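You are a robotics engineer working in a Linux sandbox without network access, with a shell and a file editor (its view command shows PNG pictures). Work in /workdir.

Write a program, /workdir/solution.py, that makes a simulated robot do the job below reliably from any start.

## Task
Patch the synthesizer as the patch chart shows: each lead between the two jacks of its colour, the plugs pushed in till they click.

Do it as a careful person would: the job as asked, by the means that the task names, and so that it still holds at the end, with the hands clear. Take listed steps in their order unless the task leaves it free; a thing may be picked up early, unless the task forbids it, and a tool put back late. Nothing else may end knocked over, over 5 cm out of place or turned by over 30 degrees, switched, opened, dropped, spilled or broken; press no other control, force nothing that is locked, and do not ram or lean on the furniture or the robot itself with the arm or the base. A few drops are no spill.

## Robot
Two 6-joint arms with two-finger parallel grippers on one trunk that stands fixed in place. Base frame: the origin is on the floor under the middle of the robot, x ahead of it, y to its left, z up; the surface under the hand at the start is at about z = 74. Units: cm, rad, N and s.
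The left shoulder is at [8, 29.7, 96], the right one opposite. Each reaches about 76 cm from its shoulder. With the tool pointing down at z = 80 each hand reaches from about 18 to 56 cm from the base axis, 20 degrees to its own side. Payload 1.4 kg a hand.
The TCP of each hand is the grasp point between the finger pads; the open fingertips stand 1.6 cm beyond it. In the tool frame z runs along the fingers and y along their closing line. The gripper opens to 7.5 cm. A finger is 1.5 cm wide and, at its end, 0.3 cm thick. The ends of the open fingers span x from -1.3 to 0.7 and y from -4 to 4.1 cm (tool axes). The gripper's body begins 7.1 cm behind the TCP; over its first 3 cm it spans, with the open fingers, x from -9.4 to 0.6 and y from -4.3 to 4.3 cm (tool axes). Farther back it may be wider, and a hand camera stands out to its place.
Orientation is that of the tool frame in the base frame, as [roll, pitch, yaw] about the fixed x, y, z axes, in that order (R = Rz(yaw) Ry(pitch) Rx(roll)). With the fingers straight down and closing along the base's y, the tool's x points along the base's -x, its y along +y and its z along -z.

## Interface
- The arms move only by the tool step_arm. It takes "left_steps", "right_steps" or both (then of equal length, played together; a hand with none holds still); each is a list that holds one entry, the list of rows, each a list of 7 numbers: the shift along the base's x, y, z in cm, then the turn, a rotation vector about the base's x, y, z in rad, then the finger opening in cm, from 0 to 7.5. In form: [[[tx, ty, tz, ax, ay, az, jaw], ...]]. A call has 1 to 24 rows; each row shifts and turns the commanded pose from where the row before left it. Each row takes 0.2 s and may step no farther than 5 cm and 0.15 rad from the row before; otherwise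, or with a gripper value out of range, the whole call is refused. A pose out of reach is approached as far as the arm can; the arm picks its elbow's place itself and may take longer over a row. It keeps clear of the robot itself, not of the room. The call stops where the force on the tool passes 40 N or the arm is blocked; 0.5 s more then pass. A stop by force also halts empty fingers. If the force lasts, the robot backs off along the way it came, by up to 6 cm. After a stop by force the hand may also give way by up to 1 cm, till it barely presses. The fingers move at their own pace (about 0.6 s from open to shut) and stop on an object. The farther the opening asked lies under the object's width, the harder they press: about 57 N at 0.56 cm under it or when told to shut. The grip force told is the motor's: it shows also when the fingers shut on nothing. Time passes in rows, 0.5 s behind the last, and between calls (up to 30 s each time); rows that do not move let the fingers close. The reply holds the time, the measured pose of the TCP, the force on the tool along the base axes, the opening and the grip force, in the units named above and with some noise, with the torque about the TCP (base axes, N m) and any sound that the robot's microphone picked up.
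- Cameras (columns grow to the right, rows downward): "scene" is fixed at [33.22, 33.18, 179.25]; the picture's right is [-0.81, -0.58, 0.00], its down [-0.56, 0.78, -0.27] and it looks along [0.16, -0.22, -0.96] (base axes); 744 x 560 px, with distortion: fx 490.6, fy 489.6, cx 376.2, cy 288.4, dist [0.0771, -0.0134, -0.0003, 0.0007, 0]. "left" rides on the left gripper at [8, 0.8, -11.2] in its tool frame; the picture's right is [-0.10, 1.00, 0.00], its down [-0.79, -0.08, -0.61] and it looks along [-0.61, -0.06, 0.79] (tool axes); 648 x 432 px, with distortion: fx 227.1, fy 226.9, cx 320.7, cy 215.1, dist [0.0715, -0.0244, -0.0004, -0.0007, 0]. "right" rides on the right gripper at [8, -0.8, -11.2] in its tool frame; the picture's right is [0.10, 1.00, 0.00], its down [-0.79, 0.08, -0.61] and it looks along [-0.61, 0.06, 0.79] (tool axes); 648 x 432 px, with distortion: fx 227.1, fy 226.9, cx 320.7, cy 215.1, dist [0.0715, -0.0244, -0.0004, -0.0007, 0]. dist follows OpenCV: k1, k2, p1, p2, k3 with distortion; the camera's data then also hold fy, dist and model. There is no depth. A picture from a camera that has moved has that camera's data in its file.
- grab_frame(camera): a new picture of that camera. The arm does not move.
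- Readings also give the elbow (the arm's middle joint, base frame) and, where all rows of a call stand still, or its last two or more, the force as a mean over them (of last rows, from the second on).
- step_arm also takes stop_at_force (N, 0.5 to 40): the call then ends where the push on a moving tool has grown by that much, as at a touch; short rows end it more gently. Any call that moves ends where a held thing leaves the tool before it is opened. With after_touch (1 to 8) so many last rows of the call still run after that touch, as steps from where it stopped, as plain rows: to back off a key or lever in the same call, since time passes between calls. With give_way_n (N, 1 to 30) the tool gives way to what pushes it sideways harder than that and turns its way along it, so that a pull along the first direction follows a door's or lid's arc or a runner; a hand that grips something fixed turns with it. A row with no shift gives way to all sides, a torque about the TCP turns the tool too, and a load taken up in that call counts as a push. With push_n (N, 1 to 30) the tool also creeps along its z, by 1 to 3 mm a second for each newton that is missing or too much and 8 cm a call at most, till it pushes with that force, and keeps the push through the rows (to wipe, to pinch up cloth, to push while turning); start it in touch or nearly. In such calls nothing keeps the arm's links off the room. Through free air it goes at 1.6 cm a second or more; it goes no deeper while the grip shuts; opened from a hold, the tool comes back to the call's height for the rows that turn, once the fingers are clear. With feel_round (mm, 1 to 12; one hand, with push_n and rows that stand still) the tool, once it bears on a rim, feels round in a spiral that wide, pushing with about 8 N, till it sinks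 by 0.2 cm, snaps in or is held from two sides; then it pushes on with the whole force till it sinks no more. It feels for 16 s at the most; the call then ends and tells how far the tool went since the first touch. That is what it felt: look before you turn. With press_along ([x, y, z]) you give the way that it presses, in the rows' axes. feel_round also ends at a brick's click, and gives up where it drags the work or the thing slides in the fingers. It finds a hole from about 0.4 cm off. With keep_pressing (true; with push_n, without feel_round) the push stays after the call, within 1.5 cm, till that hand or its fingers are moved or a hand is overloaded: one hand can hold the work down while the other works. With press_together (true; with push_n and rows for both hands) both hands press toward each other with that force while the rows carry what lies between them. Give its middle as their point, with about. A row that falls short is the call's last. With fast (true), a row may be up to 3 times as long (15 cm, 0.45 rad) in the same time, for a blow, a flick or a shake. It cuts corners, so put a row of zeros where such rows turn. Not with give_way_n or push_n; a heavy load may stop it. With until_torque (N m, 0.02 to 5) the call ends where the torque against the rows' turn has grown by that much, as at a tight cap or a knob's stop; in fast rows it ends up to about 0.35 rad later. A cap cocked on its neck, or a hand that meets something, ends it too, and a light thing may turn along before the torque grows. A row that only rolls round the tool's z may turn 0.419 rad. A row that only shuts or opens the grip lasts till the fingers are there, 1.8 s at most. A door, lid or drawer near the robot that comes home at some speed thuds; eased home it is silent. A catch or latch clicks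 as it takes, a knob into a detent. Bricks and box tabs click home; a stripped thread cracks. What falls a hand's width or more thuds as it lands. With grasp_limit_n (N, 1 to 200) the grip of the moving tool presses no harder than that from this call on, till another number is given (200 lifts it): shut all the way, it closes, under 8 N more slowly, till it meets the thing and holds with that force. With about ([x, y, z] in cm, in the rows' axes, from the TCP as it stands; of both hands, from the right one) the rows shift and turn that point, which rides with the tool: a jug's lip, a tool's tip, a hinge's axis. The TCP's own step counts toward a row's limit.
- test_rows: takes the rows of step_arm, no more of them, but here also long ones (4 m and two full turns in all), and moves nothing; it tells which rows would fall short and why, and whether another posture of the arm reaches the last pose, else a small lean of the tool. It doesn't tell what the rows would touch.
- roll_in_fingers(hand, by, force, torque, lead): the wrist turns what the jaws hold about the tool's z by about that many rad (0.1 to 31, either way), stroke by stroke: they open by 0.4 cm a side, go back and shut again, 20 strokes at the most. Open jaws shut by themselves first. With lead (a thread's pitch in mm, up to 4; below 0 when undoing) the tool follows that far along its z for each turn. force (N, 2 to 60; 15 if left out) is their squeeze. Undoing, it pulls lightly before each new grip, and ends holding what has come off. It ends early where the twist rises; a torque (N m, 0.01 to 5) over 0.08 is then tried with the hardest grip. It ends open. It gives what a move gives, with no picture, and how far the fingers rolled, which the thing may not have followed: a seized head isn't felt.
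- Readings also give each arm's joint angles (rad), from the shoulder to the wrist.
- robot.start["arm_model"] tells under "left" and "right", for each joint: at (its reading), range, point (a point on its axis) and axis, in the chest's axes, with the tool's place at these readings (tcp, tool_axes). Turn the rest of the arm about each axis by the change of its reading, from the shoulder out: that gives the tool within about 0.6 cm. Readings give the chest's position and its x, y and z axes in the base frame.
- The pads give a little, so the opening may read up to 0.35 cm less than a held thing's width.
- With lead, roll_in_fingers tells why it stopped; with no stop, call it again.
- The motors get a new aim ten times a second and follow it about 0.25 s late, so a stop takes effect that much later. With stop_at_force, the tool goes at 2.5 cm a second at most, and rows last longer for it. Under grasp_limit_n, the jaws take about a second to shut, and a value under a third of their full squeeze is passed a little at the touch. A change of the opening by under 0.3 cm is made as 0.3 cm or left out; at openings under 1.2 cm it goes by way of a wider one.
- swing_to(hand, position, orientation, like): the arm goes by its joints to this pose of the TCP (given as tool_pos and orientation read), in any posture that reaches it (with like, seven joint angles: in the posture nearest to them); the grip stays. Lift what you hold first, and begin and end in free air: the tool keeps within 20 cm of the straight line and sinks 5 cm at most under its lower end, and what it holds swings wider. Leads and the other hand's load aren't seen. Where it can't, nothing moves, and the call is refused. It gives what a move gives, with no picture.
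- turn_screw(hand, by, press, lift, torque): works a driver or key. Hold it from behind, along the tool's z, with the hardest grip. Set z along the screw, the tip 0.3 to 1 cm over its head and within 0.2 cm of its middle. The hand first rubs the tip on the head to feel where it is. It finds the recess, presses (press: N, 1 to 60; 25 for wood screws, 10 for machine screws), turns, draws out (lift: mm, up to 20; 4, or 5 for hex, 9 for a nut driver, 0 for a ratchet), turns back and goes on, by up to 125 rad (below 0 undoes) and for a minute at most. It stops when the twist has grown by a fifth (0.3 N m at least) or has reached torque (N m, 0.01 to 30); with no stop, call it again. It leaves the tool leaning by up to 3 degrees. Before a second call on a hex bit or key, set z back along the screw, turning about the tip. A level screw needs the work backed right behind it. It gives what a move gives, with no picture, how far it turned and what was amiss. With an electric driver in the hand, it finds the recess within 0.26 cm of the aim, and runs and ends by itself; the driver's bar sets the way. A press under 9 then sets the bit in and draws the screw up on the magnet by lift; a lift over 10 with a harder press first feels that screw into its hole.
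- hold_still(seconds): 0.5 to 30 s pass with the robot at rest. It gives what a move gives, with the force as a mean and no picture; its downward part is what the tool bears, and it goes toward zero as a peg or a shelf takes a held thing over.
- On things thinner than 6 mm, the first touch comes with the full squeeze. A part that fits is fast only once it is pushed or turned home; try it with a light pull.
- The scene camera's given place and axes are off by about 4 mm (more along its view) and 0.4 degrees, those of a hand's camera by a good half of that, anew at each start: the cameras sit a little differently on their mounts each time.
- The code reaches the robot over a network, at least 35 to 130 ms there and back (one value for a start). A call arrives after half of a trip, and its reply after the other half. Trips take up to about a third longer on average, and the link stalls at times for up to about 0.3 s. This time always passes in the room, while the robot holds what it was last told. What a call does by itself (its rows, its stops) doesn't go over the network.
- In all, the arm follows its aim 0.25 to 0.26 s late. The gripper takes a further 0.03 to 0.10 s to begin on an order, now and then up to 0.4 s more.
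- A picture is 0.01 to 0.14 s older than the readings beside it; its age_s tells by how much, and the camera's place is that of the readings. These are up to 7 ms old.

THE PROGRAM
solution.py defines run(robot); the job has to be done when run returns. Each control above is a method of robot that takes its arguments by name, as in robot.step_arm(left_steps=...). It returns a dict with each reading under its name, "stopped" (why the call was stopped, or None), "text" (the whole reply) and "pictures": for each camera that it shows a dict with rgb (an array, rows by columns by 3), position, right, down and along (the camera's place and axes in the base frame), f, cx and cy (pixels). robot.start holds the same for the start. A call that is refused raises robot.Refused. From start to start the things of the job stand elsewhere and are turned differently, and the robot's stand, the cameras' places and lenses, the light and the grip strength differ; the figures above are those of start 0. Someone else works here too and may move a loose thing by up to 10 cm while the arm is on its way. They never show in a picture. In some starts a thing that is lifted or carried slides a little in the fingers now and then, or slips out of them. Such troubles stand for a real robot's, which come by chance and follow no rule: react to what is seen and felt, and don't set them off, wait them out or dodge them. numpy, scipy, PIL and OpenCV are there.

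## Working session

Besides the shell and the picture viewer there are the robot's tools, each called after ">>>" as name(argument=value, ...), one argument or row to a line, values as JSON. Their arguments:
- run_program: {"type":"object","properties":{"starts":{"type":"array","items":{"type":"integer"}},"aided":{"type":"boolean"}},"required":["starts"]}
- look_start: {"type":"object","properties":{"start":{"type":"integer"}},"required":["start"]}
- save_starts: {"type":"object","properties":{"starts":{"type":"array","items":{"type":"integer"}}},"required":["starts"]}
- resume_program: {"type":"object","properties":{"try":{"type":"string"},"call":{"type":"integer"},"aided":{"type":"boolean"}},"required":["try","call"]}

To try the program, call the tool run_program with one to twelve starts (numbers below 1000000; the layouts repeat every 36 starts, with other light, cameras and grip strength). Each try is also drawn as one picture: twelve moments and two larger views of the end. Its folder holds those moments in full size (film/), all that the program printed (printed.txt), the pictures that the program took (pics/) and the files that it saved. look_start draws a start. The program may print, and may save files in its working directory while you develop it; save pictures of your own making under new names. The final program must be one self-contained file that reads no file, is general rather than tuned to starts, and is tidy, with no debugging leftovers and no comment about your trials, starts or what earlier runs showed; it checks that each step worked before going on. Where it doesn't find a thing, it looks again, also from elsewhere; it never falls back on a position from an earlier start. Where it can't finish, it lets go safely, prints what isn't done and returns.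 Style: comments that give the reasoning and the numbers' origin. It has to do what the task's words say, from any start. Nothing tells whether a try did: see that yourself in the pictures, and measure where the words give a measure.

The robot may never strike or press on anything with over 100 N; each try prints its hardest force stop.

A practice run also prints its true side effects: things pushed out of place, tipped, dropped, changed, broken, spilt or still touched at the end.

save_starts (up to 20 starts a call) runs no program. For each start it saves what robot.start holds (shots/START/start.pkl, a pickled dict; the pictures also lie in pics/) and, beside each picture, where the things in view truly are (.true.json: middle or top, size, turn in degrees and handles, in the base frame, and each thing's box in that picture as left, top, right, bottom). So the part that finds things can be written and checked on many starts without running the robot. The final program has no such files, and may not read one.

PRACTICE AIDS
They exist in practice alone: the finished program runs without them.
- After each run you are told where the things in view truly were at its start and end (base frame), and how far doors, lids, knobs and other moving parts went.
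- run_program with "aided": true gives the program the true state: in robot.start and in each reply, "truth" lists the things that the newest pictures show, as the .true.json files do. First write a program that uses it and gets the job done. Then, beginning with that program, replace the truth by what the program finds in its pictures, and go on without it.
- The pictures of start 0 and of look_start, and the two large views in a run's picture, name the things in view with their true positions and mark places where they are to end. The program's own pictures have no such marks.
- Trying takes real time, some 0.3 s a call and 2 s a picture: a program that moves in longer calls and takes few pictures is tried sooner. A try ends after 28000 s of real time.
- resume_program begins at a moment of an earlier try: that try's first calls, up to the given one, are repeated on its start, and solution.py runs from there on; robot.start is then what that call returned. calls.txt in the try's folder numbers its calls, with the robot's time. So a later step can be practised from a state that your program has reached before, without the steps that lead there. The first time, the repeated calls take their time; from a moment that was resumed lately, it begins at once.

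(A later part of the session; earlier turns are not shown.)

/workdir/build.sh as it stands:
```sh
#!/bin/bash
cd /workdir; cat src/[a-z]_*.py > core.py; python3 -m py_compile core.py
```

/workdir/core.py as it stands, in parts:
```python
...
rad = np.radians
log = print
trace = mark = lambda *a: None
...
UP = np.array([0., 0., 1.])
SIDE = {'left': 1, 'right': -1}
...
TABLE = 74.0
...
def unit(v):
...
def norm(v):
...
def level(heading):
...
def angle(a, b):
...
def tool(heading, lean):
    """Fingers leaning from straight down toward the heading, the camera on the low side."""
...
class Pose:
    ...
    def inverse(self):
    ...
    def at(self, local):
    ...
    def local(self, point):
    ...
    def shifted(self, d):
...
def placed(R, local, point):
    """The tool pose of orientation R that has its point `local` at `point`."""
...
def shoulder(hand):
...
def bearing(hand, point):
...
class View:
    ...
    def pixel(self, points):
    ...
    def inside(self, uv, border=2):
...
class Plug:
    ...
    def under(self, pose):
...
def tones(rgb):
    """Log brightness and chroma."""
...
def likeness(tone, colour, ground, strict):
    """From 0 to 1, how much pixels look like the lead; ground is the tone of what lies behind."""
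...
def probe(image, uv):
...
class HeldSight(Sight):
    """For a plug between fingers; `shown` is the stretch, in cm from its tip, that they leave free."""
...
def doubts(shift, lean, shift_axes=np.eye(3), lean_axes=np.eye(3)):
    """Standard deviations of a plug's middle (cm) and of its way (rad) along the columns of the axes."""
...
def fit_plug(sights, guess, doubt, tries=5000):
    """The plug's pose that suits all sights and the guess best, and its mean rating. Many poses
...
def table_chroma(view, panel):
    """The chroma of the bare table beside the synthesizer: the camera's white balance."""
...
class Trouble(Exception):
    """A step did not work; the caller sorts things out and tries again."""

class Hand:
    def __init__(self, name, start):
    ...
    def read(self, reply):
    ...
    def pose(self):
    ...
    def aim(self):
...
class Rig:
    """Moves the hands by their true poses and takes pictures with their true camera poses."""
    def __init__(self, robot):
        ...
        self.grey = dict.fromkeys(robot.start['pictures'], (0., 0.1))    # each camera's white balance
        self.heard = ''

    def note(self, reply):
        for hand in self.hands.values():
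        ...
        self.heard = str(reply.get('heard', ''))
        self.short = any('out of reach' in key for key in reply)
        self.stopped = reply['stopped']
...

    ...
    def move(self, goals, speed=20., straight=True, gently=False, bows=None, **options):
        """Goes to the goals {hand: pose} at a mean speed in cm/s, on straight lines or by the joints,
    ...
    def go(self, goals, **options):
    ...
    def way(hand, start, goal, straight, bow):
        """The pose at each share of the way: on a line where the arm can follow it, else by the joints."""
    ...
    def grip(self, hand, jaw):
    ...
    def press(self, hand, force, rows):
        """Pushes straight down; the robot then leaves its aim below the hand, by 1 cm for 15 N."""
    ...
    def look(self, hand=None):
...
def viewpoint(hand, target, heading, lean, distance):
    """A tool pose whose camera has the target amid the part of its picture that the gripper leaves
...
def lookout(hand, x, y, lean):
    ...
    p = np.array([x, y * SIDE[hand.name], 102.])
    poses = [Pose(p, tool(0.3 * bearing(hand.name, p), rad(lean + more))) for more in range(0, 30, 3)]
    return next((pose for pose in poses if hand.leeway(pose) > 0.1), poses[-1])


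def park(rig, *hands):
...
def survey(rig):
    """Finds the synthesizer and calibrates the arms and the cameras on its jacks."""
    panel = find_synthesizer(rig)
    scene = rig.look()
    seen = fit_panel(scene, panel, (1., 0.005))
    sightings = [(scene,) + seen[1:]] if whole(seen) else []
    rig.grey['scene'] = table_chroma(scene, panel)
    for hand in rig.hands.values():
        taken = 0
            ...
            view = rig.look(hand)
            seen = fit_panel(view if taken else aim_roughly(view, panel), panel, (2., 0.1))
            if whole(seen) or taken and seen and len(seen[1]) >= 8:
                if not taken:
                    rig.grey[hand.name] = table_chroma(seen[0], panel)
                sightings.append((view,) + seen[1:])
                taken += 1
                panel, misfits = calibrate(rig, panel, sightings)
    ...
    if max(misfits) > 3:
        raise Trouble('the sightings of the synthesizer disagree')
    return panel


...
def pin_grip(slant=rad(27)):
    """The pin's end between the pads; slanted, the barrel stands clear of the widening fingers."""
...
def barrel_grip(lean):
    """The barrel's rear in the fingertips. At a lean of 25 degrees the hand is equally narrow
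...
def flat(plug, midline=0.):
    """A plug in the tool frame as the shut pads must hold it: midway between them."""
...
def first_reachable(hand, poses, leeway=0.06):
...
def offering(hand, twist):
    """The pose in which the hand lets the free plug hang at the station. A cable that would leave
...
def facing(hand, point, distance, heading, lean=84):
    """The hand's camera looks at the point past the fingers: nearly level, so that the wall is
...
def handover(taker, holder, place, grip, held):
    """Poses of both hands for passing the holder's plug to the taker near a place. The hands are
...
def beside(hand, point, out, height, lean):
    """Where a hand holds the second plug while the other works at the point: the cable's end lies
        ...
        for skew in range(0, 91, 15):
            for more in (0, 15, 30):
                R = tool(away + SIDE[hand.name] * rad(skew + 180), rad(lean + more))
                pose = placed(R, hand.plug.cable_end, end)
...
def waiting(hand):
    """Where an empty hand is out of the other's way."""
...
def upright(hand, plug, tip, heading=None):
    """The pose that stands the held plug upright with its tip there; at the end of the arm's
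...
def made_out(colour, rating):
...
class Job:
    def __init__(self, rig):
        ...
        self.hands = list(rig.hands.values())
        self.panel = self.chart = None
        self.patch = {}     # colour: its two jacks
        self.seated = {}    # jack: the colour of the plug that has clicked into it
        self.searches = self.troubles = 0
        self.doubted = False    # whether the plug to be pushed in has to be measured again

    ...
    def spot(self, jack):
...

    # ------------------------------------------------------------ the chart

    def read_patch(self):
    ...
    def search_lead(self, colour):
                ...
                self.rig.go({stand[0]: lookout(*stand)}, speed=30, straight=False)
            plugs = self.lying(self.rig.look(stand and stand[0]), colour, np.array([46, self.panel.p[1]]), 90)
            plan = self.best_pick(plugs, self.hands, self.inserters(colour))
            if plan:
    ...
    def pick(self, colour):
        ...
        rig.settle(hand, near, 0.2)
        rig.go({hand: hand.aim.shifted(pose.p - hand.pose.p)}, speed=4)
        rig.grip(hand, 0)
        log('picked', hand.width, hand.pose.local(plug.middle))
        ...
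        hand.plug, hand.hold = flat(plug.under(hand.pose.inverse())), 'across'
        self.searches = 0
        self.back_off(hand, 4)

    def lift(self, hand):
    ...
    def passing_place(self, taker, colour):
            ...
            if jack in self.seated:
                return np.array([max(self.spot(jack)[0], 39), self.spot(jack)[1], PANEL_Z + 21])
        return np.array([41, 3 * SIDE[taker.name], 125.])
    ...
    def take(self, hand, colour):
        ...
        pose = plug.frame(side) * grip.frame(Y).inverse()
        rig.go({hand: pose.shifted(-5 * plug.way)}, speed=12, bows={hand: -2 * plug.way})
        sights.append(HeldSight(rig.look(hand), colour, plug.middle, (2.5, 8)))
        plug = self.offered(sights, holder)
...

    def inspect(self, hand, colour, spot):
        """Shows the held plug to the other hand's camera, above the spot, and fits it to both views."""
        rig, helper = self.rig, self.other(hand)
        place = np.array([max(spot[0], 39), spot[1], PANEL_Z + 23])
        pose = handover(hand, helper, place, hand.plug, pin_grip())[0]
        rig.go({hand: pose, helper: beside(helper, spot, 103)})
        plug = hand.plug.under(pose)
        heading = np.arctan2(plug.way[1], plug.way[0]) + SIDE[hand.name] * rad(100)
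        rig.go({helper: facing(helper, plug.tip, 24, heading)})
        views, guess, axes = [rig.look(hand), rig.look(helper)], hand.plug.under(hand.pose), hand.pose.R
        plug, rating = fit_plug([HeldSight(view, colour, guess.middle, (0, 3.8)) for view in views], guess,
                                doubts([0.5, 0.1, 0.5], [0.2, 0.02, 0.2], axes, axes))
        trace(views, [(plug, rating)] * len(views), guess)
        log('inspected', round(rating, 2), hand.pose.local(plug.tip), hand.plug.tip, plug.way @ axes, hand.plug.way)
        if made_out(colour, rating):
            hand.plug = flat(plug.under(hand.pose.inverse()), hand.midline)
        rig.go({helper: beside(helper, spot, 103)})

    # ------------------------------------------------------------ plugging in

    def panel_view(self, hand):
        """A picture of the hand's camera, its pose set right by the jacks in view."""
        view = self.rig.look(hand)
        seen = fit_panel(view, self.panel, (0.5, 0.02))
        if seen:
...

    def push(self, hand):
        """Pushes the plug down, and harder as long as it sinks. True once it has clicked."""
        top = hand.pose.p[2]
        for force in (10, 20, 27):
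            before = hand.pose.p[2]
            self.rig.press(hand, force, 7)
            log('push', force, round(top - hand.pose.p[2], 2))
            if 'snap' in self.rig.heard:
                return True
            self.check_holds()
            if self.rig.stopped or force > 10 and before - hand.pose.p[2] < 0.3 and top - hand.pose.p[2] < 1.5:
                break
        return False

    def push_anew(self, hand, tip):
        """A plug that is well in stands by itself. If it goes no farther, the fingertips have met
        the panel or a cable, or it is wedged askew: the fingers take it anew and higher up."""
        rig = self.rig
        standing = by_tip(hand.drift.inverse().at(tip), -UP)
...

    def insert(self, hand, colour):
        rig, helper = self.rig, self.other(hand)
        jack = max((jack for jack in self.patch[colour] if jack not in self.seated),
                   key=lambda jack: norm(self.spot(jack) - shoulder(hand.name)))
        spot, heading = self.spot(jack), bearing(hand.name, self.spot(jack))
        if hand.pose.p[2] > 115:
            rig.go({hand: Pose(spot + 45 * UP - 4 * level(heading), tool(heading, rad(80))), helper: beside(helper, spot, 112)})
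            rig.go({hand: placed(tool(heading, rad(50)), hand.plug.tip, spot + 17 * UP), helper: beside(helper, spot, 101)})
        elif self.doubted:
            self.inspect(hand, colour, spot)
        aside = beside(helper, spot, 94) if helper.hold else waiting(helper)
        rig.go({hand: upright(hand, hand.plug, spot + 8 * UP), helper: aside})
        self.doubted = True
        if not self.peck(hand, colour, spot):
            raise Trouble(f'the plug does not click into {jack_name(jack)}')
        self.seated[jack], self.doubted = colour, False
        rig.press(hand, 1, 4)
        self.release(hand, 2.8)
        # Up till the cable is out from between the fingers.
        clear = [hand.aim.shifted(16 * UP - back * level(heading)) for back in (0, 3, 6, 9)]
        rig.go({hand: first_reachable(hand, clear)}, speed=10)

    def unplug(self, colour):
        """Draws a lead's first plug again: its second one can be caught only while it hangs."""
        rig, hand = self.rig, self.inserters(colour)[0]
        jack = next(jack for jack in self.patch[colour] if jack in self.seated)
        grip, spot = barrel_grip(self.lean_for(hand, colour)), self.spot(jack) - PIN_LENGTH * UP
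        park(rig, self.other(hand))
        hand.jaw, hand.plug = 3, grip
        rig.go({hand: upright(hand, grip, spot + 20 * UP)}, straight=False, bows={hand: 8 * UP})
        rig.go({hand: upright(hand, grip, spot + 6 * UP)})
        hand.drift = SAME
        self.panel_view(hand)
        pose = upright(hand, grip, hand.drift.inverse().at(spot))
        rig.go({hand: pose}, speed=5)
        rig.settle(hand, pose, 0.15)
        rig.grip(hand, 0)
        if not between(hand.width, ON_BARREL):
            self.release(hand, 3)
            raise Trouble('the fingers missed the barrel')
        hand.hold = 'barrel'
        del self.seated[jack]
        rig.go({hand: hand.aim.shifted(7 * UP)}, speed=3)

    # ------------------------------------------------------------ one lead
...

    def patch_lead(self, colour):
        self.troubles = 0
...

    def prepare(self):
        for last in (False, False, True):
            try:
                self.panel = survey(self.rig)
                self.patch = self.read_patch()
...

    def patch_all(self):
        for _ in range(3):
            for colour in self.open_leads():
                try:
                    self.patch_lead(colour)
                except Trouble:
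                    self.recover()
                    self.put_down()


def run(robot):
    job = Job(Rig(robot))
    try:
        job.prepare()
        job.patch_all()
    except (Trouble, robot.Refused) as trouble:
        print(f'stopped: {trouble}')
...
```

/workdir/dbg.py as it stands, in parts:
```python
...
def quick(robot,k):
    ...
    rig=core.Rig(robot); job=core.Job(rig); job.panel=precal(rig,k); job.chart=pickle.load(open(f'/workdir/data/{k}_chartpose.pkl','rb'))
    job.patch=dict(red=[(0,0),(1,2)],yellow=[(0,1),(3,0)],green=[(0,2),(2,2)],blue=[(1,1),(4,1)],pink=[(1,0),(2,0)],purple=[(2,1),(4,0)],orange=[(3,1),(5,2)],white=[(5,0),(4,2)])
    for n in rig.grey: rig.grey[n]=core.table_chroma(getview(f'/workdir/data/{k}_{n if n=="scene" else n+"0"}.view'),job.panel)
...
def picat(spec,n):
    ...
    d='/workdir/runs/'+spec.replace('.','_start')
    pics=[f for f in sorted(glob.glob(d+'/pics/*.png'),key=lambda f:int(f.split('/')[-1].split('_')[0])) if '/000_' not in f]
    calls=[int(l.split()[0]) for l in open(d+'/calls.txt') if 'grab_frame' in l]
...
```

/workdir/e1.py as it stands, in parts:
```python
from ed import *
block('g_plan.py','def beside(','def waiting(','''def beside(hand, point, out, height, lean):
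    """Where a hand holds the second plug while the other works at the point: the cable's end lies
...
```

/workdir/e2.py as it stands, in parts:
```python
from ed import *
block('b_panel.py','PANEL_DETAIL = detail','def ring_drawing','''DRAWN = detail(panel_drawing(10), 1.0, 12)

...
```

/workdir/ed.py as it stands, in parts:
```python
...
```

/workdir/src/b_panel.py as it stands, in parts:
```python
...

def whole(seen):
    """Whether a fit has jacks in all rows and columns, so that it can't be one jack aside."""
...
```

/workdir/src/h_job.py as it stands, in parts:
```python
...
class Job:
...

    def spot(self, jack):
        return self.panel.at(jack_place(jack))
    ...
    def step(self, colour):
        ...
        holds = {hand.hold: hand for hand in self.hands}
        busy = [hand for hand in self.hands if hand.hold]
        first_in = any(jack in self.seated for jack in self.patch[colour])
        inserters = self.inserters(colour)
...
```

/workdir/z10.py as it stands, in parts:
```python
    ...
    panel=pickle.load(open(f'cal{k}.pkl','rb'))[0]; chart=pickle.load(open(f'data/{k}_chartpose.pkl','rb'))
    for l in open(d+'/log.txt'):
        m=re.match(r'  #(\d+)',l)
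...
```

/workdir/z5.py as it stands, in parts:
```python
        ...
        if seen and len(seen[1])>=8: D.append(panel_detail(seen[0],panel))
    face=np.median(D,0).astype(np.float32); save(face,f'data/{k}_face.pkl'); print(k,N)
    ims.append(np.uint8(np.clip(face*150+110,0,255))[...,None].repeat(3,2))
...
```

```bash
cd /workdir && cat >> src/d_table.py <<'E'


def standing(view, colour, spot):
    """From 0 to 1, how clearly the barrel of a plug that is home shows just above the spot."""
    aside = unit(np.cross(UP, spot - view.pose.p))
    uv = view.pixel(np.array([[spot + up * UP + 0.35 * k * aside for up in (0.4, 1, 1.6) for k in (-1, 0, 1)]]))
    tone = tones(view.rgb) - np.float32([0, *view.grey])
    around = probe(tone, view.pixel(np.array([[spot + 2.2 * level(a) for a in np.arange(0, 6.2, 0.2)]])))
    like = likeness(probe(tone, uv), colour, np.percentile(around[0, :, 0], 20) + 0.3, False)
    return float(np.sort(like[0] * view.inside(uv[0]))[:5].mean())
E
./build.sh; cat > z11.py <<'E'
from z5 import *
ims=[]
for spec in sys.argv[1:]:
    d='runs/'+spec.replace('.','_start'); k=int(spec.split('.')[1])
    n,job=pickle.load(open(sorted(glob.glob(d+'/st/*.pkl'),key=lambda f:int(f.split('/')[-1][:-4]))[-1],'rb')); face=pickle.load(open(f'data/{k}_face.pkl','rb'))
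    fs=sorted(glob.glob(d+'/pics/*.png'),key=lambda f:int(f.split('/')[-1].split('_')[0]))[-3:]; V=[]
    for f in fs:
        v=mkview(f,k); s=fit_panel(v,job.panel,(1.,0.005) if 'scene' in f else (0.5,0.02),face); V.append(s[0] if s else v); ims.append(v.rgb[130:460,150:590] if 'scene' in f else v.rgb[:330,100:540])
    print(spec,' '.join(f"{c[:2]}{j[0]}{j[1]}{'+' if j in job.seated else '-'}"+''.join(str(min(9,int(10*standing(v,c,job.spot(j))))) for v in V) for c in job.patch for j in job.patch[c]))
tile(ims,6,'v/a.jpg'); import cv2; cv2.imwrite('v/a.jpg',cv2.resize(cv2.imread('v/a.jpg'),None,fx=0.7,fy=0.7,interpolation=cv2.INTER_AREA))
E
python3 z11.py 029.0 029.2 029.3 029.4 029.6 029.7 029.9 029.11
```

```text
029.0 re00-000 re12-000 ye01+901 ye30+992 gr02-000 gr22-000 bl11-000 bl41+999 pi10+990 pi20+900 pu21+990 pu40+999 or31-000 or52-000 wh50+006 wh42+985
029.2 re00-000 re12-000 ye01+900 ye30+000 gr02-000 gr22-000 bl11-000 bl41-000 pi10+100 pi20+000 pu21+900 pu40+000 or31-000 or52-000 wh50+000 wh42+000
029.3 re00+999 re12+909 ye01-000 ye30-000 gr02+909 gr22+009 bl11-000 bl41-000 pi10-000 pi20-000 pu21-000 pu40-000 or31+099 or52+909 wh50+100 wh42-000
029.4 re00-000 re12-000 ye01-000 ye30-000 gr02-000 gr22-000 bl11-000 bl41-000 pi10+000 pi20+000 pu21-000 pu40+000 or31-000 or52-000 wh50-000 wh42-000
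029.6 re00-001 re12-000 ye01-000 ye30-000 gr02-000 gr22-000 bl11-000 bl41-000 pi10+000 pi20+000 pu21-000 pu40+000 or31-000 or52-000 wh50-007 wh42-000
029.7 re00+000 re12+000 ye01-000 ye30-000 gr02+000 gr22+000 bl11-000 bl41+000 pi10-000 pi20-000 pu21-000 pu40-000 or31+009 or52+089 wh50+501 wh42+090
029.9 re00+000 re12-000 ye01-000 ye30-000 gr02+000 gr22+000 bl11-000 bl41-000 pi10-000 pi20-000 pu21-000 pu40-000 or31+000 or52+400 wh50-008 wh42-080
029.11 re00+000 re12+900 ye01-000 ye30-000 gr02+000 gr22+900 bl11-000 bl41+990 pi10-000 pi20-000 pu21-000 pu40-000 or31+029 or52+419 wh50+896 wh42+992
```

View /workdir/v/a.jpg

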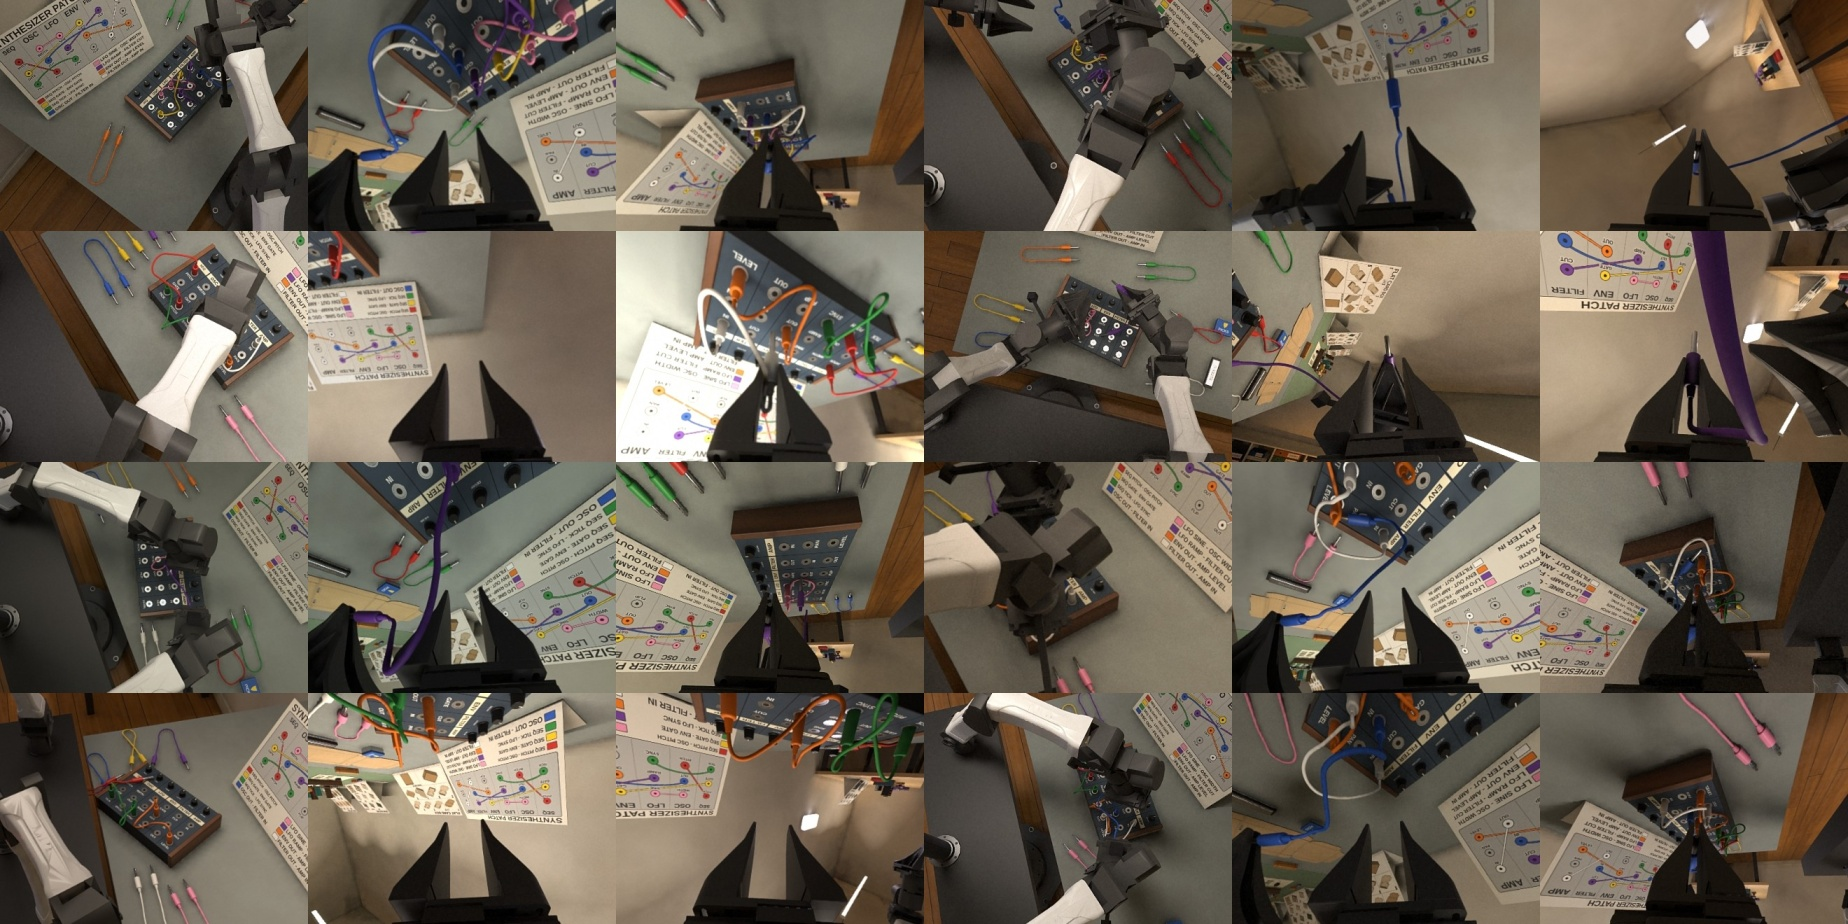

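```bash
cd /workdir && cat > e3.py <<'E'
from ed import *
H='h_job.py'
sub('g_plan.py','for more in (0, 15, 30):\n                R = tool(away','for more in (0, 15, -15, 30, -30):\n                R = tool(away')
sub('g_plan.py','rad(lean + more))\n                pose = placed(R, hand.plug.cable_end','rad(max(lean + more, 5)))\n                pose = placed(R, hand.plug.cable_end')
sub('e_rig.py',"        self.heard = ''\n","        self.heard = ''\n        self.popped = False    # whether a plug has been heard to come out\n")
sub('e_rig.py',"        self.short = any","        self.popped |= 'pop' in self.heard\n        self.short = any")
# survey gives the face
sub('f_calib.py','''    """Finds the synthesizer and calibrates the arms and the cameras on its jacks."""''','''    """Finds the synthesizer and calibrates the arms and the cameras on its jacks.
    Gives its pose and its face, as the median of all pictures."""''')
sub('f_calib.py','''    scene = rig.look()
    seen = fit_panel(scene, panel, (1., 0.005))
    sightings = [(scene,) + seen[1:]] if whole(seen) else []
    rig.grey['scene'] = table_chroma(scene, panel)
''','''    scene = rig.look()
    scene.grey = rig.grey['scene'] = table_chroma(scene, panel)
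    seen = fit_panel(scene, panel, (1., 0.005))
    sightings, faces = [(scene,) + seen[1:]] if whole(seen) else [], []
''')
sub('f_calib.py','''            seen = fit_panel(view if taken else aim_roughly(view, panel), panel, (2., 0.1))
            if whole(seen) or taken and seen and len(seen[1]) >= 8:
                if not taken:
                    rig.grey[hand.name] = table_chroma(seen[0], panel)
                sightings.append((view,) + seen[1:])
''','''            aimed = view if taken else aim_roughly(view, panel)
            if not taken:
                aimed.grey = rig.grey[hand.name] = table_chroma(aimed, panel)
            seen = fit_panel(aimed, panel, (2., 0.1))
            if whole(seen) or taken and seen and len(seen[1]) >= 8:
                sightings.append((view,) + seen[1:])
                faces.append(panel_detail(seen[0], panel))
''')
sub('f_calib.py',"disagree')\n    return panel\n","disagree')\n    return panel, np.median(faces, 0)\n")
sub('b_panel.py','''def whole(seen):''','''def laid_on(view, panel, points, pixels):
    """The panel shifted and turned on the table so that its points show at these pixels."""
    def moved(x):
        return panel * panel_pose(*x, 0)

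    return moved(least_squares(lambda x: (view.pixel(moved(x).at(points)) - pixels).ravel(), np.zeros(3)).x)


def whole(seen):''')
sub(H,"self.panel = self.chart = None","self.panel = self.face = self.chart = None")
sub(H,"self.panel = survey(self.rig)","self.panel, self.face = survey(self.rig)")
sub(H,"        self.searches = self.troubles = 0\n","        self.searches = 0\n        self.troubles = 0   # failed tries at the present step\n")
sub(H,'''    # ------------------------------------------------------------ the chart
''','''    def follow_synthesizer(self, view):
        """Takes up the synthesizer's new place if it has been shifted. True if it is to be seen.
        One jack aside the rings would fit as well, so the fit is compared with a fresh search."""
        slack = (0.5, 0.02) if view.hand else (1., 0.005)
        guesses = [self.panel, search_panel(view)[1] or self.panel]
        fits = [fit_panel(view, guess, slack, self.face) for guess in guesses]
        counts = [len(fit[1]) if fit else 0 for fit in fits]
        best = int(counts[1] > 1.3 * counts[0] + 5)
        if counts[best] >= 10:
            panel = laid_on(view, guesses[best], *fits[best][1:])
            shift = max(norm(panel.at(jack_place(jack)) - self.spot(jack)) for jack in GRID)
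            log('synth', counts, round(shift, 2))
            if shift > (0.9 if view.hand else 0.4):
                self.panel = panel
        else:
            log('synth', counts)
        return counts[best] >= 6

    # ------------------------------------------------------------ the chart
''')
sub(H,'''            plugs = self.lying(self.rig.look(stand and stand[0]), colour, np.array([46, self.panel.p[1]]), 90)
''','''            view = self.rig.look(stand and stand[0])
            self.follow_synthesizer(view)
            plugs = self.lying(view, colour, np.array([46, self.panel.p[1]]), 90)
''')
sub(H,'''        rig.go({hand: hand.aim.shifted(pose.p - hand.pose.p)}, speed=4)
''','''        # Far out the arm's model is less true, so the fingertips are aimed to touch the table.
        deeper = np.clip((norm((pose.p - shoulder(hand.name))[:2]) - 48) / 20, 0, 0.7) + 0.2 * self.troubles
        rig.go({hand: hand.aim.shifted(pose.p - hand.pose.p - deeper * UP)}, speed=4)
''')
sub(H,"PANEL_Z + 21])","PANEL_Z + 23])")
sub(H,'''        rig.go({hand: pose.shifted(-5 * plug.way)}, speed=12, bows={hand: -2 * plug.way})
''','''        # The cable often bends aside. Fingers that came from behind would fold it in beside the
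        # barrel; from above they press it down and out of the grip.
        rig.go({hand: pose.shifted(-4.5 * pose.R[:, 0])}, speed=12, bows={hand: -2 * pose.R[:, 0]})
''')
block(H,'    def inspect(','    # ------------------------------------------------------------ plugging in','''    def inspect(self, hand, colour, spot):
        """Shows the held plug to the other hand's camera, above the spot, and fits it to both views."""
        rig, helper = self.rig, self.other(hand)
        place = np.array([max(spot[0], 39), spot[1], PANEL_Z + 23])
        pose = handover(hand, helper, place, hand.plug, pin_grip())[0]
        aside = beside(helper, spot, 13, 97, 35) if helper.hold else waiting(helper)
        rig.go({hand: pose, helper: aside})
        plug = hand.plug.under(pose)
        heading = np.arctan2(plug.way[1], plug.way[0]) + SIDE[hand.name] * rad(100)
        rig.go({helper: facing(helper, plug.tip, 24, heading)})
        views, guess, axes = [rig.look(hand), rig.look(helper)], hand.plug.under(hand.pose), hand.pose.R
        plug, rating = fit_plug([HeldSight(view, colour, guess.middle, (0, 3.8)) for view in views], guess,
                                doubts([0.5, 0.1, 0.5], [0.2, 0.02, 0.2], axes, axes))
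        trace(views, [(plug, rating)] * len(views), guess)
        log('inspected', round(rating, 2), hand.pose.local(plug.tip), hand.plug.tip, plug.way @ axes, hand.plug.way)
        rig.go({helper: aside})
        if made_out(colour, rating):
            hand.plug = flat(plug.under(hand.pose.inverse()), hand.midline)
        if angle(hand.plug.way, barrel_grip(self.lean_for(hand, colour)).way) > rad(15):
            raise BadGrip('the plug has swivelled in the fingers')

''')
sub('e_rig.py','''class Hand:''','''class BadGrip(Trouble):
    """Trying again is no use till the plug has been gripped anew."""


class Hand:''')
sub(H,"fit_panel(view, self.panel, (0.5, 0.02))","fit_panel(view, self.panel, (0.5, 0.02), self.face)")
block(H,'    def push(self','    def push_anew','''    def push(self, hand):
        """Pushes the plug down, and harder once it is in the hole. True once it has clicked.
        From 0.5 cm above the panel 10 N take it 1.5 cm down or more in the hole, 1 cm at most beside it."""
        start = hand.pose.p
        for force, sinks in ((10, 1.25), (20, 1.6), (27, 0)):
            self.rig.press(hand, force, 7)
            moved = hand.pose.p - start
            log('push', force, round(-moved[2], 2))
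            if 'snap' in self.rig.heard:
                return True
            self.check_holds()
            if norm(moved[:2]) > 0.7:
                raise Trouble('the plug gives way in the fingers')
            if self.rig.stopped or -moved[2] < sinks:
                break
        return False

''')
block(H,'    def insert(','    def unplug(','''    def insert(self, hand, colour):
        rig, helper = self.rig, self.other(hand)
        jack = max((jack for jack in self.patch[colour] if jack not in self.seated),
                   key=lambda jack: norm(self.spot(jack) - shoulder(hand.name)))
        spot, heading = self.spot(jack), bearing(hand.name, self.spot(jack))
        if hand.pose.p[2] > 115 and helper.hold:
            rig.go({hand: Pose(spot + 45 * UP - 4 * level(heading), tool(heading, rad(80))),
                    helper: beside(helper, spot, 8, 106, 70)})
            rig.go({hand: placed(tool(heading, rad(45)), hand.plug.tip, spot + 19 * UP),
                    helper: beside(helper, spot, 12, 92, 35)})
        elif self.doubted:
            self.inspect(hand, colour, spot)
        aside = beside(helper, spot, 16, 87.5, 10) if helper.hold else waiting(helper)
        rig.go({hand: upright(hand, hand.plug, spot + 9 * UP), helper: aside})
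        if not (self.follow_synthesizer(rig.look(hand)) or self.follow_synthesizer(rig.look())):
            raise Trouble('the jacks are not to be seen')
        if norm(self.spot(jack) - spot) > 2:
            return
        self.doubted = True
        if not self.peck(hand, colour, self.spot(jack)):
            raise Trouble(f'the plug does not click into {jack_name(jack)}')
        self.seated[jack], self.doubted = colour, False
        rig.press(hand, 1, 4)
        self.release(hand, 2.8)
        # Up till the cable is out from between the fingers.
        clear = [hand.aim.shifted(16 * UP - back * level(heading)) for back in (0, 3, 6, 9)]
        rig.go({hand: first_reachable(hand, clear)}, speed=10)

    def check_seated(self, colour):
        """Strikes from the list the plugs that don't show in their jacks. While one hand holds a
        lead, the other looks only for that lead's first plug."""
        rig, free = self.rig, [hand for hand in self.hands if not hand.hold]
        shown = {jack: 0 for jack in self.seated if len(free) == 2 or self.seated[jack] == colour}
        if not (free and shown):
            return
        middle = np.mean([self.spot(jack) for jack in shown], 0)
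        for hand in free:
            other = self.other(hand)
            if other.hold:
                rig.go({other: beside(other, middle, 15, 94, 20)})
            else:
                park(rig, other)
            for pose in filter(None, (viewpoint(hand, middle, SIDE[hand.name] * twist, lean, 35)
                                      for twist, lean in ((0.3, 15), (0, 40), (-0.7, 30)))):
                rig.go({hand: pose}, straight=False, bows={hand: 4 * UP})
                self.follow_synthesizer(rig.look(hand))
                view = self.panel_view(hand)
                log('shown', {jack: round(standing(view, self.seated[jack], self.spot(jack)), 1) for jack in shown})
                shown = {jack: max(shown[jack], standing(view, self.seated[jack], self.spot(jack))) for jack in shown}
        loose = [jack for jack in shown if shown[jack] < 0.4]
        for jack in loose:
            print(f'the {self.seated.pop(jack)} plug has come out of {jack_name(jack)}')
        rig.popped = len(free) < 2 and not loose

''')
sub(H,'''        rig.go({hand: hand.aim.shifted(7 * UP)}, speed=3)
''','''        popped = rig.popped
        rig.go({hand: hand.aim.shifted(7 * UP)}, speed=3)
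        rig.popped = popped
''')
block(H,'    def patch_lead(','    def prepare(','''    def put_down(self, hand, colour):
        """Lets a plug go: to hang from the other hand, to lie by the plug that is in, or on the table."""
        rig, other = self.rig, self.other(hand)
        spots = [self.spot(jack) for jack in self.patch[colour] if jack in self.seated]
        if other.hold:
            rig.move({hand: Pose(hand.aim.p * [1, 1, 0] + max(hand.aim.p[2], 112) * UP, hand.aim.R),
                      other: other.aim.shifted(max(0, 112 - hand.aim.p[2]) * UP)})
        elif spots:
            park(rig, other)
            rig.move({hand: beside(hand, spots[0], 13, 92, 10)})
        else:
            park(rig, other)
            spot = self.panel.at([0, SIDE[hand.name] * (HALF + 8), TABLE - PANEL_Z])
            poses = [placed(tool(bearing(hand.name, spot), rad(lean)), hand.plug.middle, spot + height * UP)
                     for lean, height in ((60, 40), (15, 7))]
            for pose in poses:
                rig.move({hand: pose}, speed=10)
        self.release(hand, 5)
        rig.move({hand: first_reachable(hand, [hand.aim.shifted(up * UP - 4 * hand.aim.R[:, 2]) for up in (10, 5, 0)])})

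    def is_patched(self, colour):
        return all(jack in self.seated for jack in self.patch[colour])

    def patch_lead(self, colour):
        """Steps on till the lead is in. A step that fails thrice is undone by letting a plug go."""
        self.troubles = total = 0
        checked = False
        while not self.is_patched(colour):
            try:
                mark(self, colour)
                if self.rig.popped and not checked:
                    self.check_seated(colour)
                checked = self.rig.popped
                self.step(colour)
                self.troubles = 0
            except Trouble as trouble:
                print(f'{colour} lead: {trouble}')
                self.troubles, total = self.troubles + 1, total + 1
                self.recover()
                if total > 8:
                    return
                busy = sorted((hand for hand in self.hands if hand.hold), key=lambda hand: hand.hold == 'pin')
                if busy and (self.troubles > 2 or isinstance(trouble, BadGrip)):
                    self.put_down(busy[0], colour)
                    self.troubles = 0

    # ------------------------------------------------------------ the whole patch

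    def open_leads(self):
        """Near rows first, so that no cable has sunk over a jack that is still to be used."""
        left = [colour for colour in self.patch if not self.is_patched(colour)]
        return sorted(left, key=lambda colour: (-sum(row for _, row in self.patch[colour]), colour == 'white'))

''')
block(H,'    def patch_all(','def run(','''    def patch_all(self):
        tries = dict.fromkeys(self.patch, 0)
        while self.open_leads():
            colour = min(self.open_leads(), key=tries.get)
            tries[colour] += 1
            if tries[colour] > 3:
                return
            self.patch_lead(colour)
            for hand in self.hands:
                if hand.hold:
                    self.put_down(hand, colour)
            if self.rig.popped:
                self.check_seated(None)


''')
sub('../dbg.py',"    job.patch=dict(red","    job.face=pickle.load(open(f'/workdir/data/{k if k<12 else 1}_face.pkl','rb'))\n    job.patch=dict(red")
E
python3 e3.py && ./build.sh && cat > z12.py <<'E'
from z5 import *
import core
for spec in sys.argv[1:]:
    d='runs/'+spec.replace('.','_start'); k=int(spec.split('.')[1])
    n,job=pickle.load(open(sorted(glob.glob(d+'/st/*.pkl'),key=lambda f:int(f.split('/')[-1][:-4]))[-1],'rb')); job.face=pickle.load(open(f'data/{k}_face.pkl','rb')); p0=job.panel
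    fs=sorted(glob.glob(d+'/pics/*.png'),key=lambda f:int(f.split('/')[-1].split('_')[0])); fs=[f for f in fs if 'scene' in f][-2:]+fs[-2:]
    import re
    n=0; ns=[]
    for l in open(d+'/log.txt'):
        m=re.match(r'  #(\d+)',l)
        if m: n=int(m.group(1))
        if l.startswith('slide'): ns.append(n)
    fs+=[picat(spec,n) for n in ns[-2:]]; out=[]
    for f in fs:
        v=mkview(f,k); o=[]; core.log=lambda *a:o.append(a[1:])
        for sh in ([0,0,0],[0.3,4.4,0],[-7,5,0]):
            job.panel=p0.shifted(np.array(sh,float)); t=time.time(); r=job.follow_synthesizer(v); t=time.time()-t; o.append(round(norm(job.panel.p-p0.p),1))
        out.append(f"{f.split('_')[-1][0]} "+' '.join(f'{a[0][0]}/{a[0][1]}>{b}' for a,b in zip(o[::2],o[1::2])))
    print(spec,' | '.join(out),round(t,1))
E
python3 z12.py 029.0 029.2 029.3 029.4 029.6 029.7 029.9 029.11
```

```text
029.0 s 41/41>0.0 24/41>0.1 9/41>0.1 | s 36/36>0.0 23/36>0.1 10/36>0.1 | l 15/15>0.0 5/15>0.3 0/15>0.3 | r 17/17>0.0 9/17>0.2 0/17>0.2 | l 28/28>0.0 19/28>4.4 8/28>0.3 | l 13/0>0.0 0/0>4.4 0/0>8.6 0.6
029.2 s 36/36>0.6 20/36>0.7 0/36>0.7 | s 15/15>0.6 10/15>4.4 0/15>0.7 | l 0/0>0.0 0/0>4.4 0/0>8.6 | r 0/0>0.0 0/0>4.4 0/0>8.6 | l 19/19>0.5 7/19>0.6 0/19>0.6 | l 31/31>0.6 21/31>4.6 0/31>0.8 0.8
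029.3 s 41/41>0.0 27/41>0.1 0/41>0.1 | s 16/16>0.0 10/16>4.3 0/16>0.1 | l 16/0>1.0 12/0>5.4 0/0>8.6 | r 28/28>0.0 20/28>4.4 0/28>0.2 | l 31/31>0.0 20/31>4.4 0/31>0.3 | l 22/0>0.0 15/0>4.4 0/0>8.6 0.6
029.4 s 44/44>0.0 30/44>4.4 0/44>0.2 | s 0/22>3.8 0/22>3.8 0/22>3.8 | l 0/10>3.6 0/10>3.6 0/10>3.6 | r 0/0>0.0 0/0>4.4 0/0>8.6 | r 25/25>0.0 16/25>4.4 0/25>0.2 | r 35/35>0.0 19/35>0.2 0/35>0.2 0.7
029.6 s 45/45>0.0 32/45>4.4 9/45>0.1 | s 0/27>3.5 0/27>3.5 0/27>3.5 | l 0/0>0.0 0/0>4.4 0/0>8.6 | r 5/42>3.4 0/42>3.4 0/42>3.4 | r 28/28>0.0 17/28>0.1 0/28>0.1 | l 18/0>0.0 8/0>4.4 0/0>8.6 0.6
029.7 s 36/36>0.0 25/36>4.4 0/36>0.1 | s 0/0>0.0 0/0>4.4 0/0>8.6 | l 14/14>0.0 5/14>0.3 0/14>0.3 | r 20/20>0.0 10/20>0.5 0/20>0.5 | r 20/20>0.0 14/20>4.4 0/20>0.3 | l 22/22>0.0 11/22>0.2 0/22>0.2 0.7
029.9 s 42/42>0.0 29/42>4.4 6/42>0.1 | s 0/39>7.5 0/39>7.5 0/39>7.5 | l 0/17>7.5 0/17>7.5 0/17>7.5 | r 0/11>5.8 0/11>5.8 0/11>5.8 | l 29/29>0.0 18/29>0.0 0/29>0.0 | l 34/34>0.0 20/34>0.1 0/34>0.1 0.8
029.11 s 37/37>0.0 24/37>0.0 0/37>0.0 | s 15/15>0.0 0/15>0.0 0/15>0.0 | l 14/14>0.0 4/14>0.2 0/14>0.2 | r 21/21>0.0 14/21>4.4 0/21>0.4 | l 23/23>0.0 13/23>0.1 0/23>0.1 | l 21/0>0.0 9/0>4.4 0/0>8.6 0.6
```

```bash
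cd /workdir && python3 - <<'E'
from ed import *
sub('h_job.py',"counts[1] > 1.3 * counts[0] + 5","counts[1] > counts[0] + 3")
sub('h_job.py',"        if counts[best] >= 10:\n","        if counts[best] >= 10 and np.ptp(fits[best][1][:, 1]) > 10:\n")
E
./build.sh; cat > dev.py <<'E'
import sys,traceback; sys.path.insert(0,'/workdir')
from dbg import *
from core import *
import core
class Stop(Exception): pass
def guarded(robot,body,secs=2500,troubles=6,make=None,check=True):
    k=startno(); robot=Wrap(robot); hook(robot); job=make(robot) if make else Job(Rig(robot)); rig=job.rig
    mark=core.mark
    def guard(job,c):
        mark(job,c)
        if time.time()-T0>secs: raise Stop('time')
        if open('log.txt').read().count(" lead: ")>troubles: raise Stop('troubles')
    core.mark=guard
    try:
        try: body(job,k)
        except (Trouble,Stop) as e: say('gave up',e)
        n=len(job.seated); dump(job,robot,'end')
        if not any(h.hold for h in job.hands):
            if check: job.check_seated(None)
            park(rig); rig.look()
        else:
            rig.look(); [rig.look(h) for h in job.hands]
        say('done',robot.t,round(time.time()-T0),n,len(job.seated))
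    except Exception: print(traceback.format_exc()); say('CRASH',traceback.format_exc()[-200:])
def whole_job(job,k):
    job.prepare(); print(job.patch,job.open_leads()); job.patch_all()
E
cat > solution.py <<'E'
import sys; sys.path.insert(0,'/workdir')
from dev import *
def run(robot): guarded(robot,whole_job,secs=6000,troubles=5)
E
cat > z13.py <<'E'
# crash test of the job's flow with a kinematic stand-in for the robot
from dry import *
import core
r=Fake(3); rig=Rig(r); job=Job(rig); job.panel=precal(rig,3); job.face=pickle.load(open('data/3_face.pkl','rb'))
job.patch=dict(red=[(0,0),(1,2)],yellow=[(0,1),(3,0)],green=[(0,2),(2,2)],blue=[(1,1),(4,1)],pink=[(1,0),(2,0)],purple=[(2,1),(4,0)],orange=[(3,1),(5,2)],white=[(5,0),(4,2)])
r.grab_frame=lambda camera:{'pictures':r.start['pictures']}; r.hold_still=lambda seconds:r.state
print(job.open_leads()); L,R=job.hands
job.seated={(0,0):'red'}; job.check_seated(None); print(job.seated,r.t)
job.seated={(0,0):'red'}; L.hold,L.plug='pin',pin_grip(); job.check_seated('red'); print(r.t)
job.seated={(0,0):'red'}; job.put_down(L,'red'); job.seated={}; L.hold,L.plug='pin',pin_grip(); job.put_down(L,'red')
L.hold,L.plug,R.hold,R.plug='pin',pin_grip(),'barrel',barrel_grip(rad(25)); rig.go({R:offering(R,0),L:facing(L,np.array([45,-10,117.]),14,-0.8)})
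job.follow_synthesizer=lambda v:True
try: job.insert(R,'red')
except Trouble as e: print(e)
job.put_down(R,'red'); print(L.pose.p,R.pose.p)
E
python3 z13.py 2>&1 | cut -c1-140 | tail -40
```

```text
synth [35, 35] 0.27
drift 35 [-0.18  0.01 -0.01]
shown {(0, 0): 0.0}
synth [35, 35] 0.27
drift 35 [-0.11 -0.   -0.02]
shown {(0, 0): 0.0}
synth [35, 35] 0.27
drift 35 [-0.15 -0.01  0.13]
shown {(0, 0): 0.0}
the red plug has come out of SEQ PITCH
{} 27.6
synth [35, 35] 0.27
drift 35 [-0.18  0.01 -0.01]
shown {(0, 0): 0.0}
synth [35, 35] 0.27
drift 35 [-0.11 -0.   -0.02]
shown {(0, 0): 0.0}
synth [35, 35] 0.27
drift 35 [-0.15 -0.01  0.13]
shown {(0, 0): 0.0}
the red plug has come out of SEQ PITCH
39.2
drift 35 [ 0.02 -0.04  0.12]
slide 0.09 [-0.1   0.09 -0.08]
the right hand cannot reach [73. 23. 77.]
Traceback (most recent call last):
  File "/workdir/z13.py", line 15, in <module>
    job.put_down(R,'red'); print(L.pose.p,R.pose.p)
    ~~~~~~~~~~~~^^^^^^^^^
  File "/workdir/core.py", line 1758, in put_down
    rig.move({hand: Pose(hand.aim.p * [1, 1, 0] + max(hand.aim.p[2], 112) * UP, hand.aim.R),
    ~~~~~~~~^^^^^^^^^^^^^^^^^^^^^^^^^^^^^^^^^^^^^^^^^^^^^^^^^^^^^^^^^^^^^^^^^^^^^^^^^^^^^^^^
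  File "/workdir/core.py", line 830, in move
    ways = {hand: self.way(hand, hand.aim, goal, straight, (bows or {}).get(hand, np.zeros(3)))
                  ~~~~~~~~^^^^^^^^^^^^^^^^^^^^^^^^^^^^^^^^^^^^^^^^^^^^^^^^^^^^^^^^^^^^^^^^^^^^^
  File "/workdir/core.py", line 852, in way
    raise Trouble(f'the {hand.name} hand cannot reach {np.round(goal.p)}')
core.Trouble: the right hand cannot reach [ 49.   9. 112.]
```

```bash
cd /workdir && python3 - <<'E'
from ed import *
H='h_job.py'
block(H,'    def put_down(','    def is_patched','''    def put_down(self, colour):
        """Lets one plug go: to hang from the other hand, to lie by the plug that is in, or on the table."""
        rig = self.rig
        hand = min((hand for hand in self.hands if hand.hold), key=lambda hand: hand.hold == 'pin')
        spots = [self.spot(jack) for jack in self.patch[colour] if jack in self.seated]
        try:
            if self.other(hand).hold:
                return self.let_go(hand, colour)
            park(rig, self.other(hand))
            if spots:
                rig.go({hand: beside(hand, spots[0], 13, 92, 10)})
            else:
                spot = self.panel.at([0, SIDE[hand.name] * (HALF + 8), TABLE - PANEL_Z])
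                for lean, height in ((60, 40), (15, 7)):
                    R = tool(bearing(hand.name, spot), rad(lean))
                    rig.go({hand: placed(R, hand.plug.middle, spot + height * UP)}, speed=10)
        except Trouble as trouble:
            print(f'{colour} lead: {trouble}')
        self.release(hand, 5)
        park(rig, hand)

''')
sub(H,'''                busy = sorted((hand for hand in self.hands if hand.hold), key=lambda hand: hand.hold == 'pin')
                if busy and (self.troubles > 2 or isinstance(trouble, BadGrip)):
                    self.put_down(busy[0], colour)
''','''                if self.busy() and (self.troubles > 2 or isinstance(trouble, BadGrip)):
                    self.put_down(colour)
''')
sub(H,'''            for hand in self.hands:
                if hand.hold:
                    self.put_down(hand, colour)
''','''            while self.busy():
                self.put_down(colour)
''')
sub(H,'''    def spot(self, jack):''','''    def busy(self):
        return [hand for hand in self.hands if hand.hold]

    def spot(self, jack):''')
sub(H,"min((hand for hand in self.hands if hand.hold), key=lambda hand: hand.hold == 'pin')","min(self.busy(), key=lambda hand: hand.hold == 'pin')")
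sub(H,"busy = [hand for hand in self.hands if hand.hold]\n        first_in","busy = self.busy()\n        first_in")
sub('../z13.py',"job.put_down(L,'red')","job.put_down('red')",0); sub('../z13.py',"job.put_down(R,'red')","job.put_down('red')",0)
E
./build.sh; python3 z13.py 2>&1 | cut -c1-140 | tail -4
```

```text
drift 35 [ 0.02 -0.04  0.12]
slide 0.09 [-0.1   0.09 -0.08]
the right hand cannot reach [73. 23. 77.]
[ 43.13   0.23 121.87] [ 30.86 -11.65 106.31]
```

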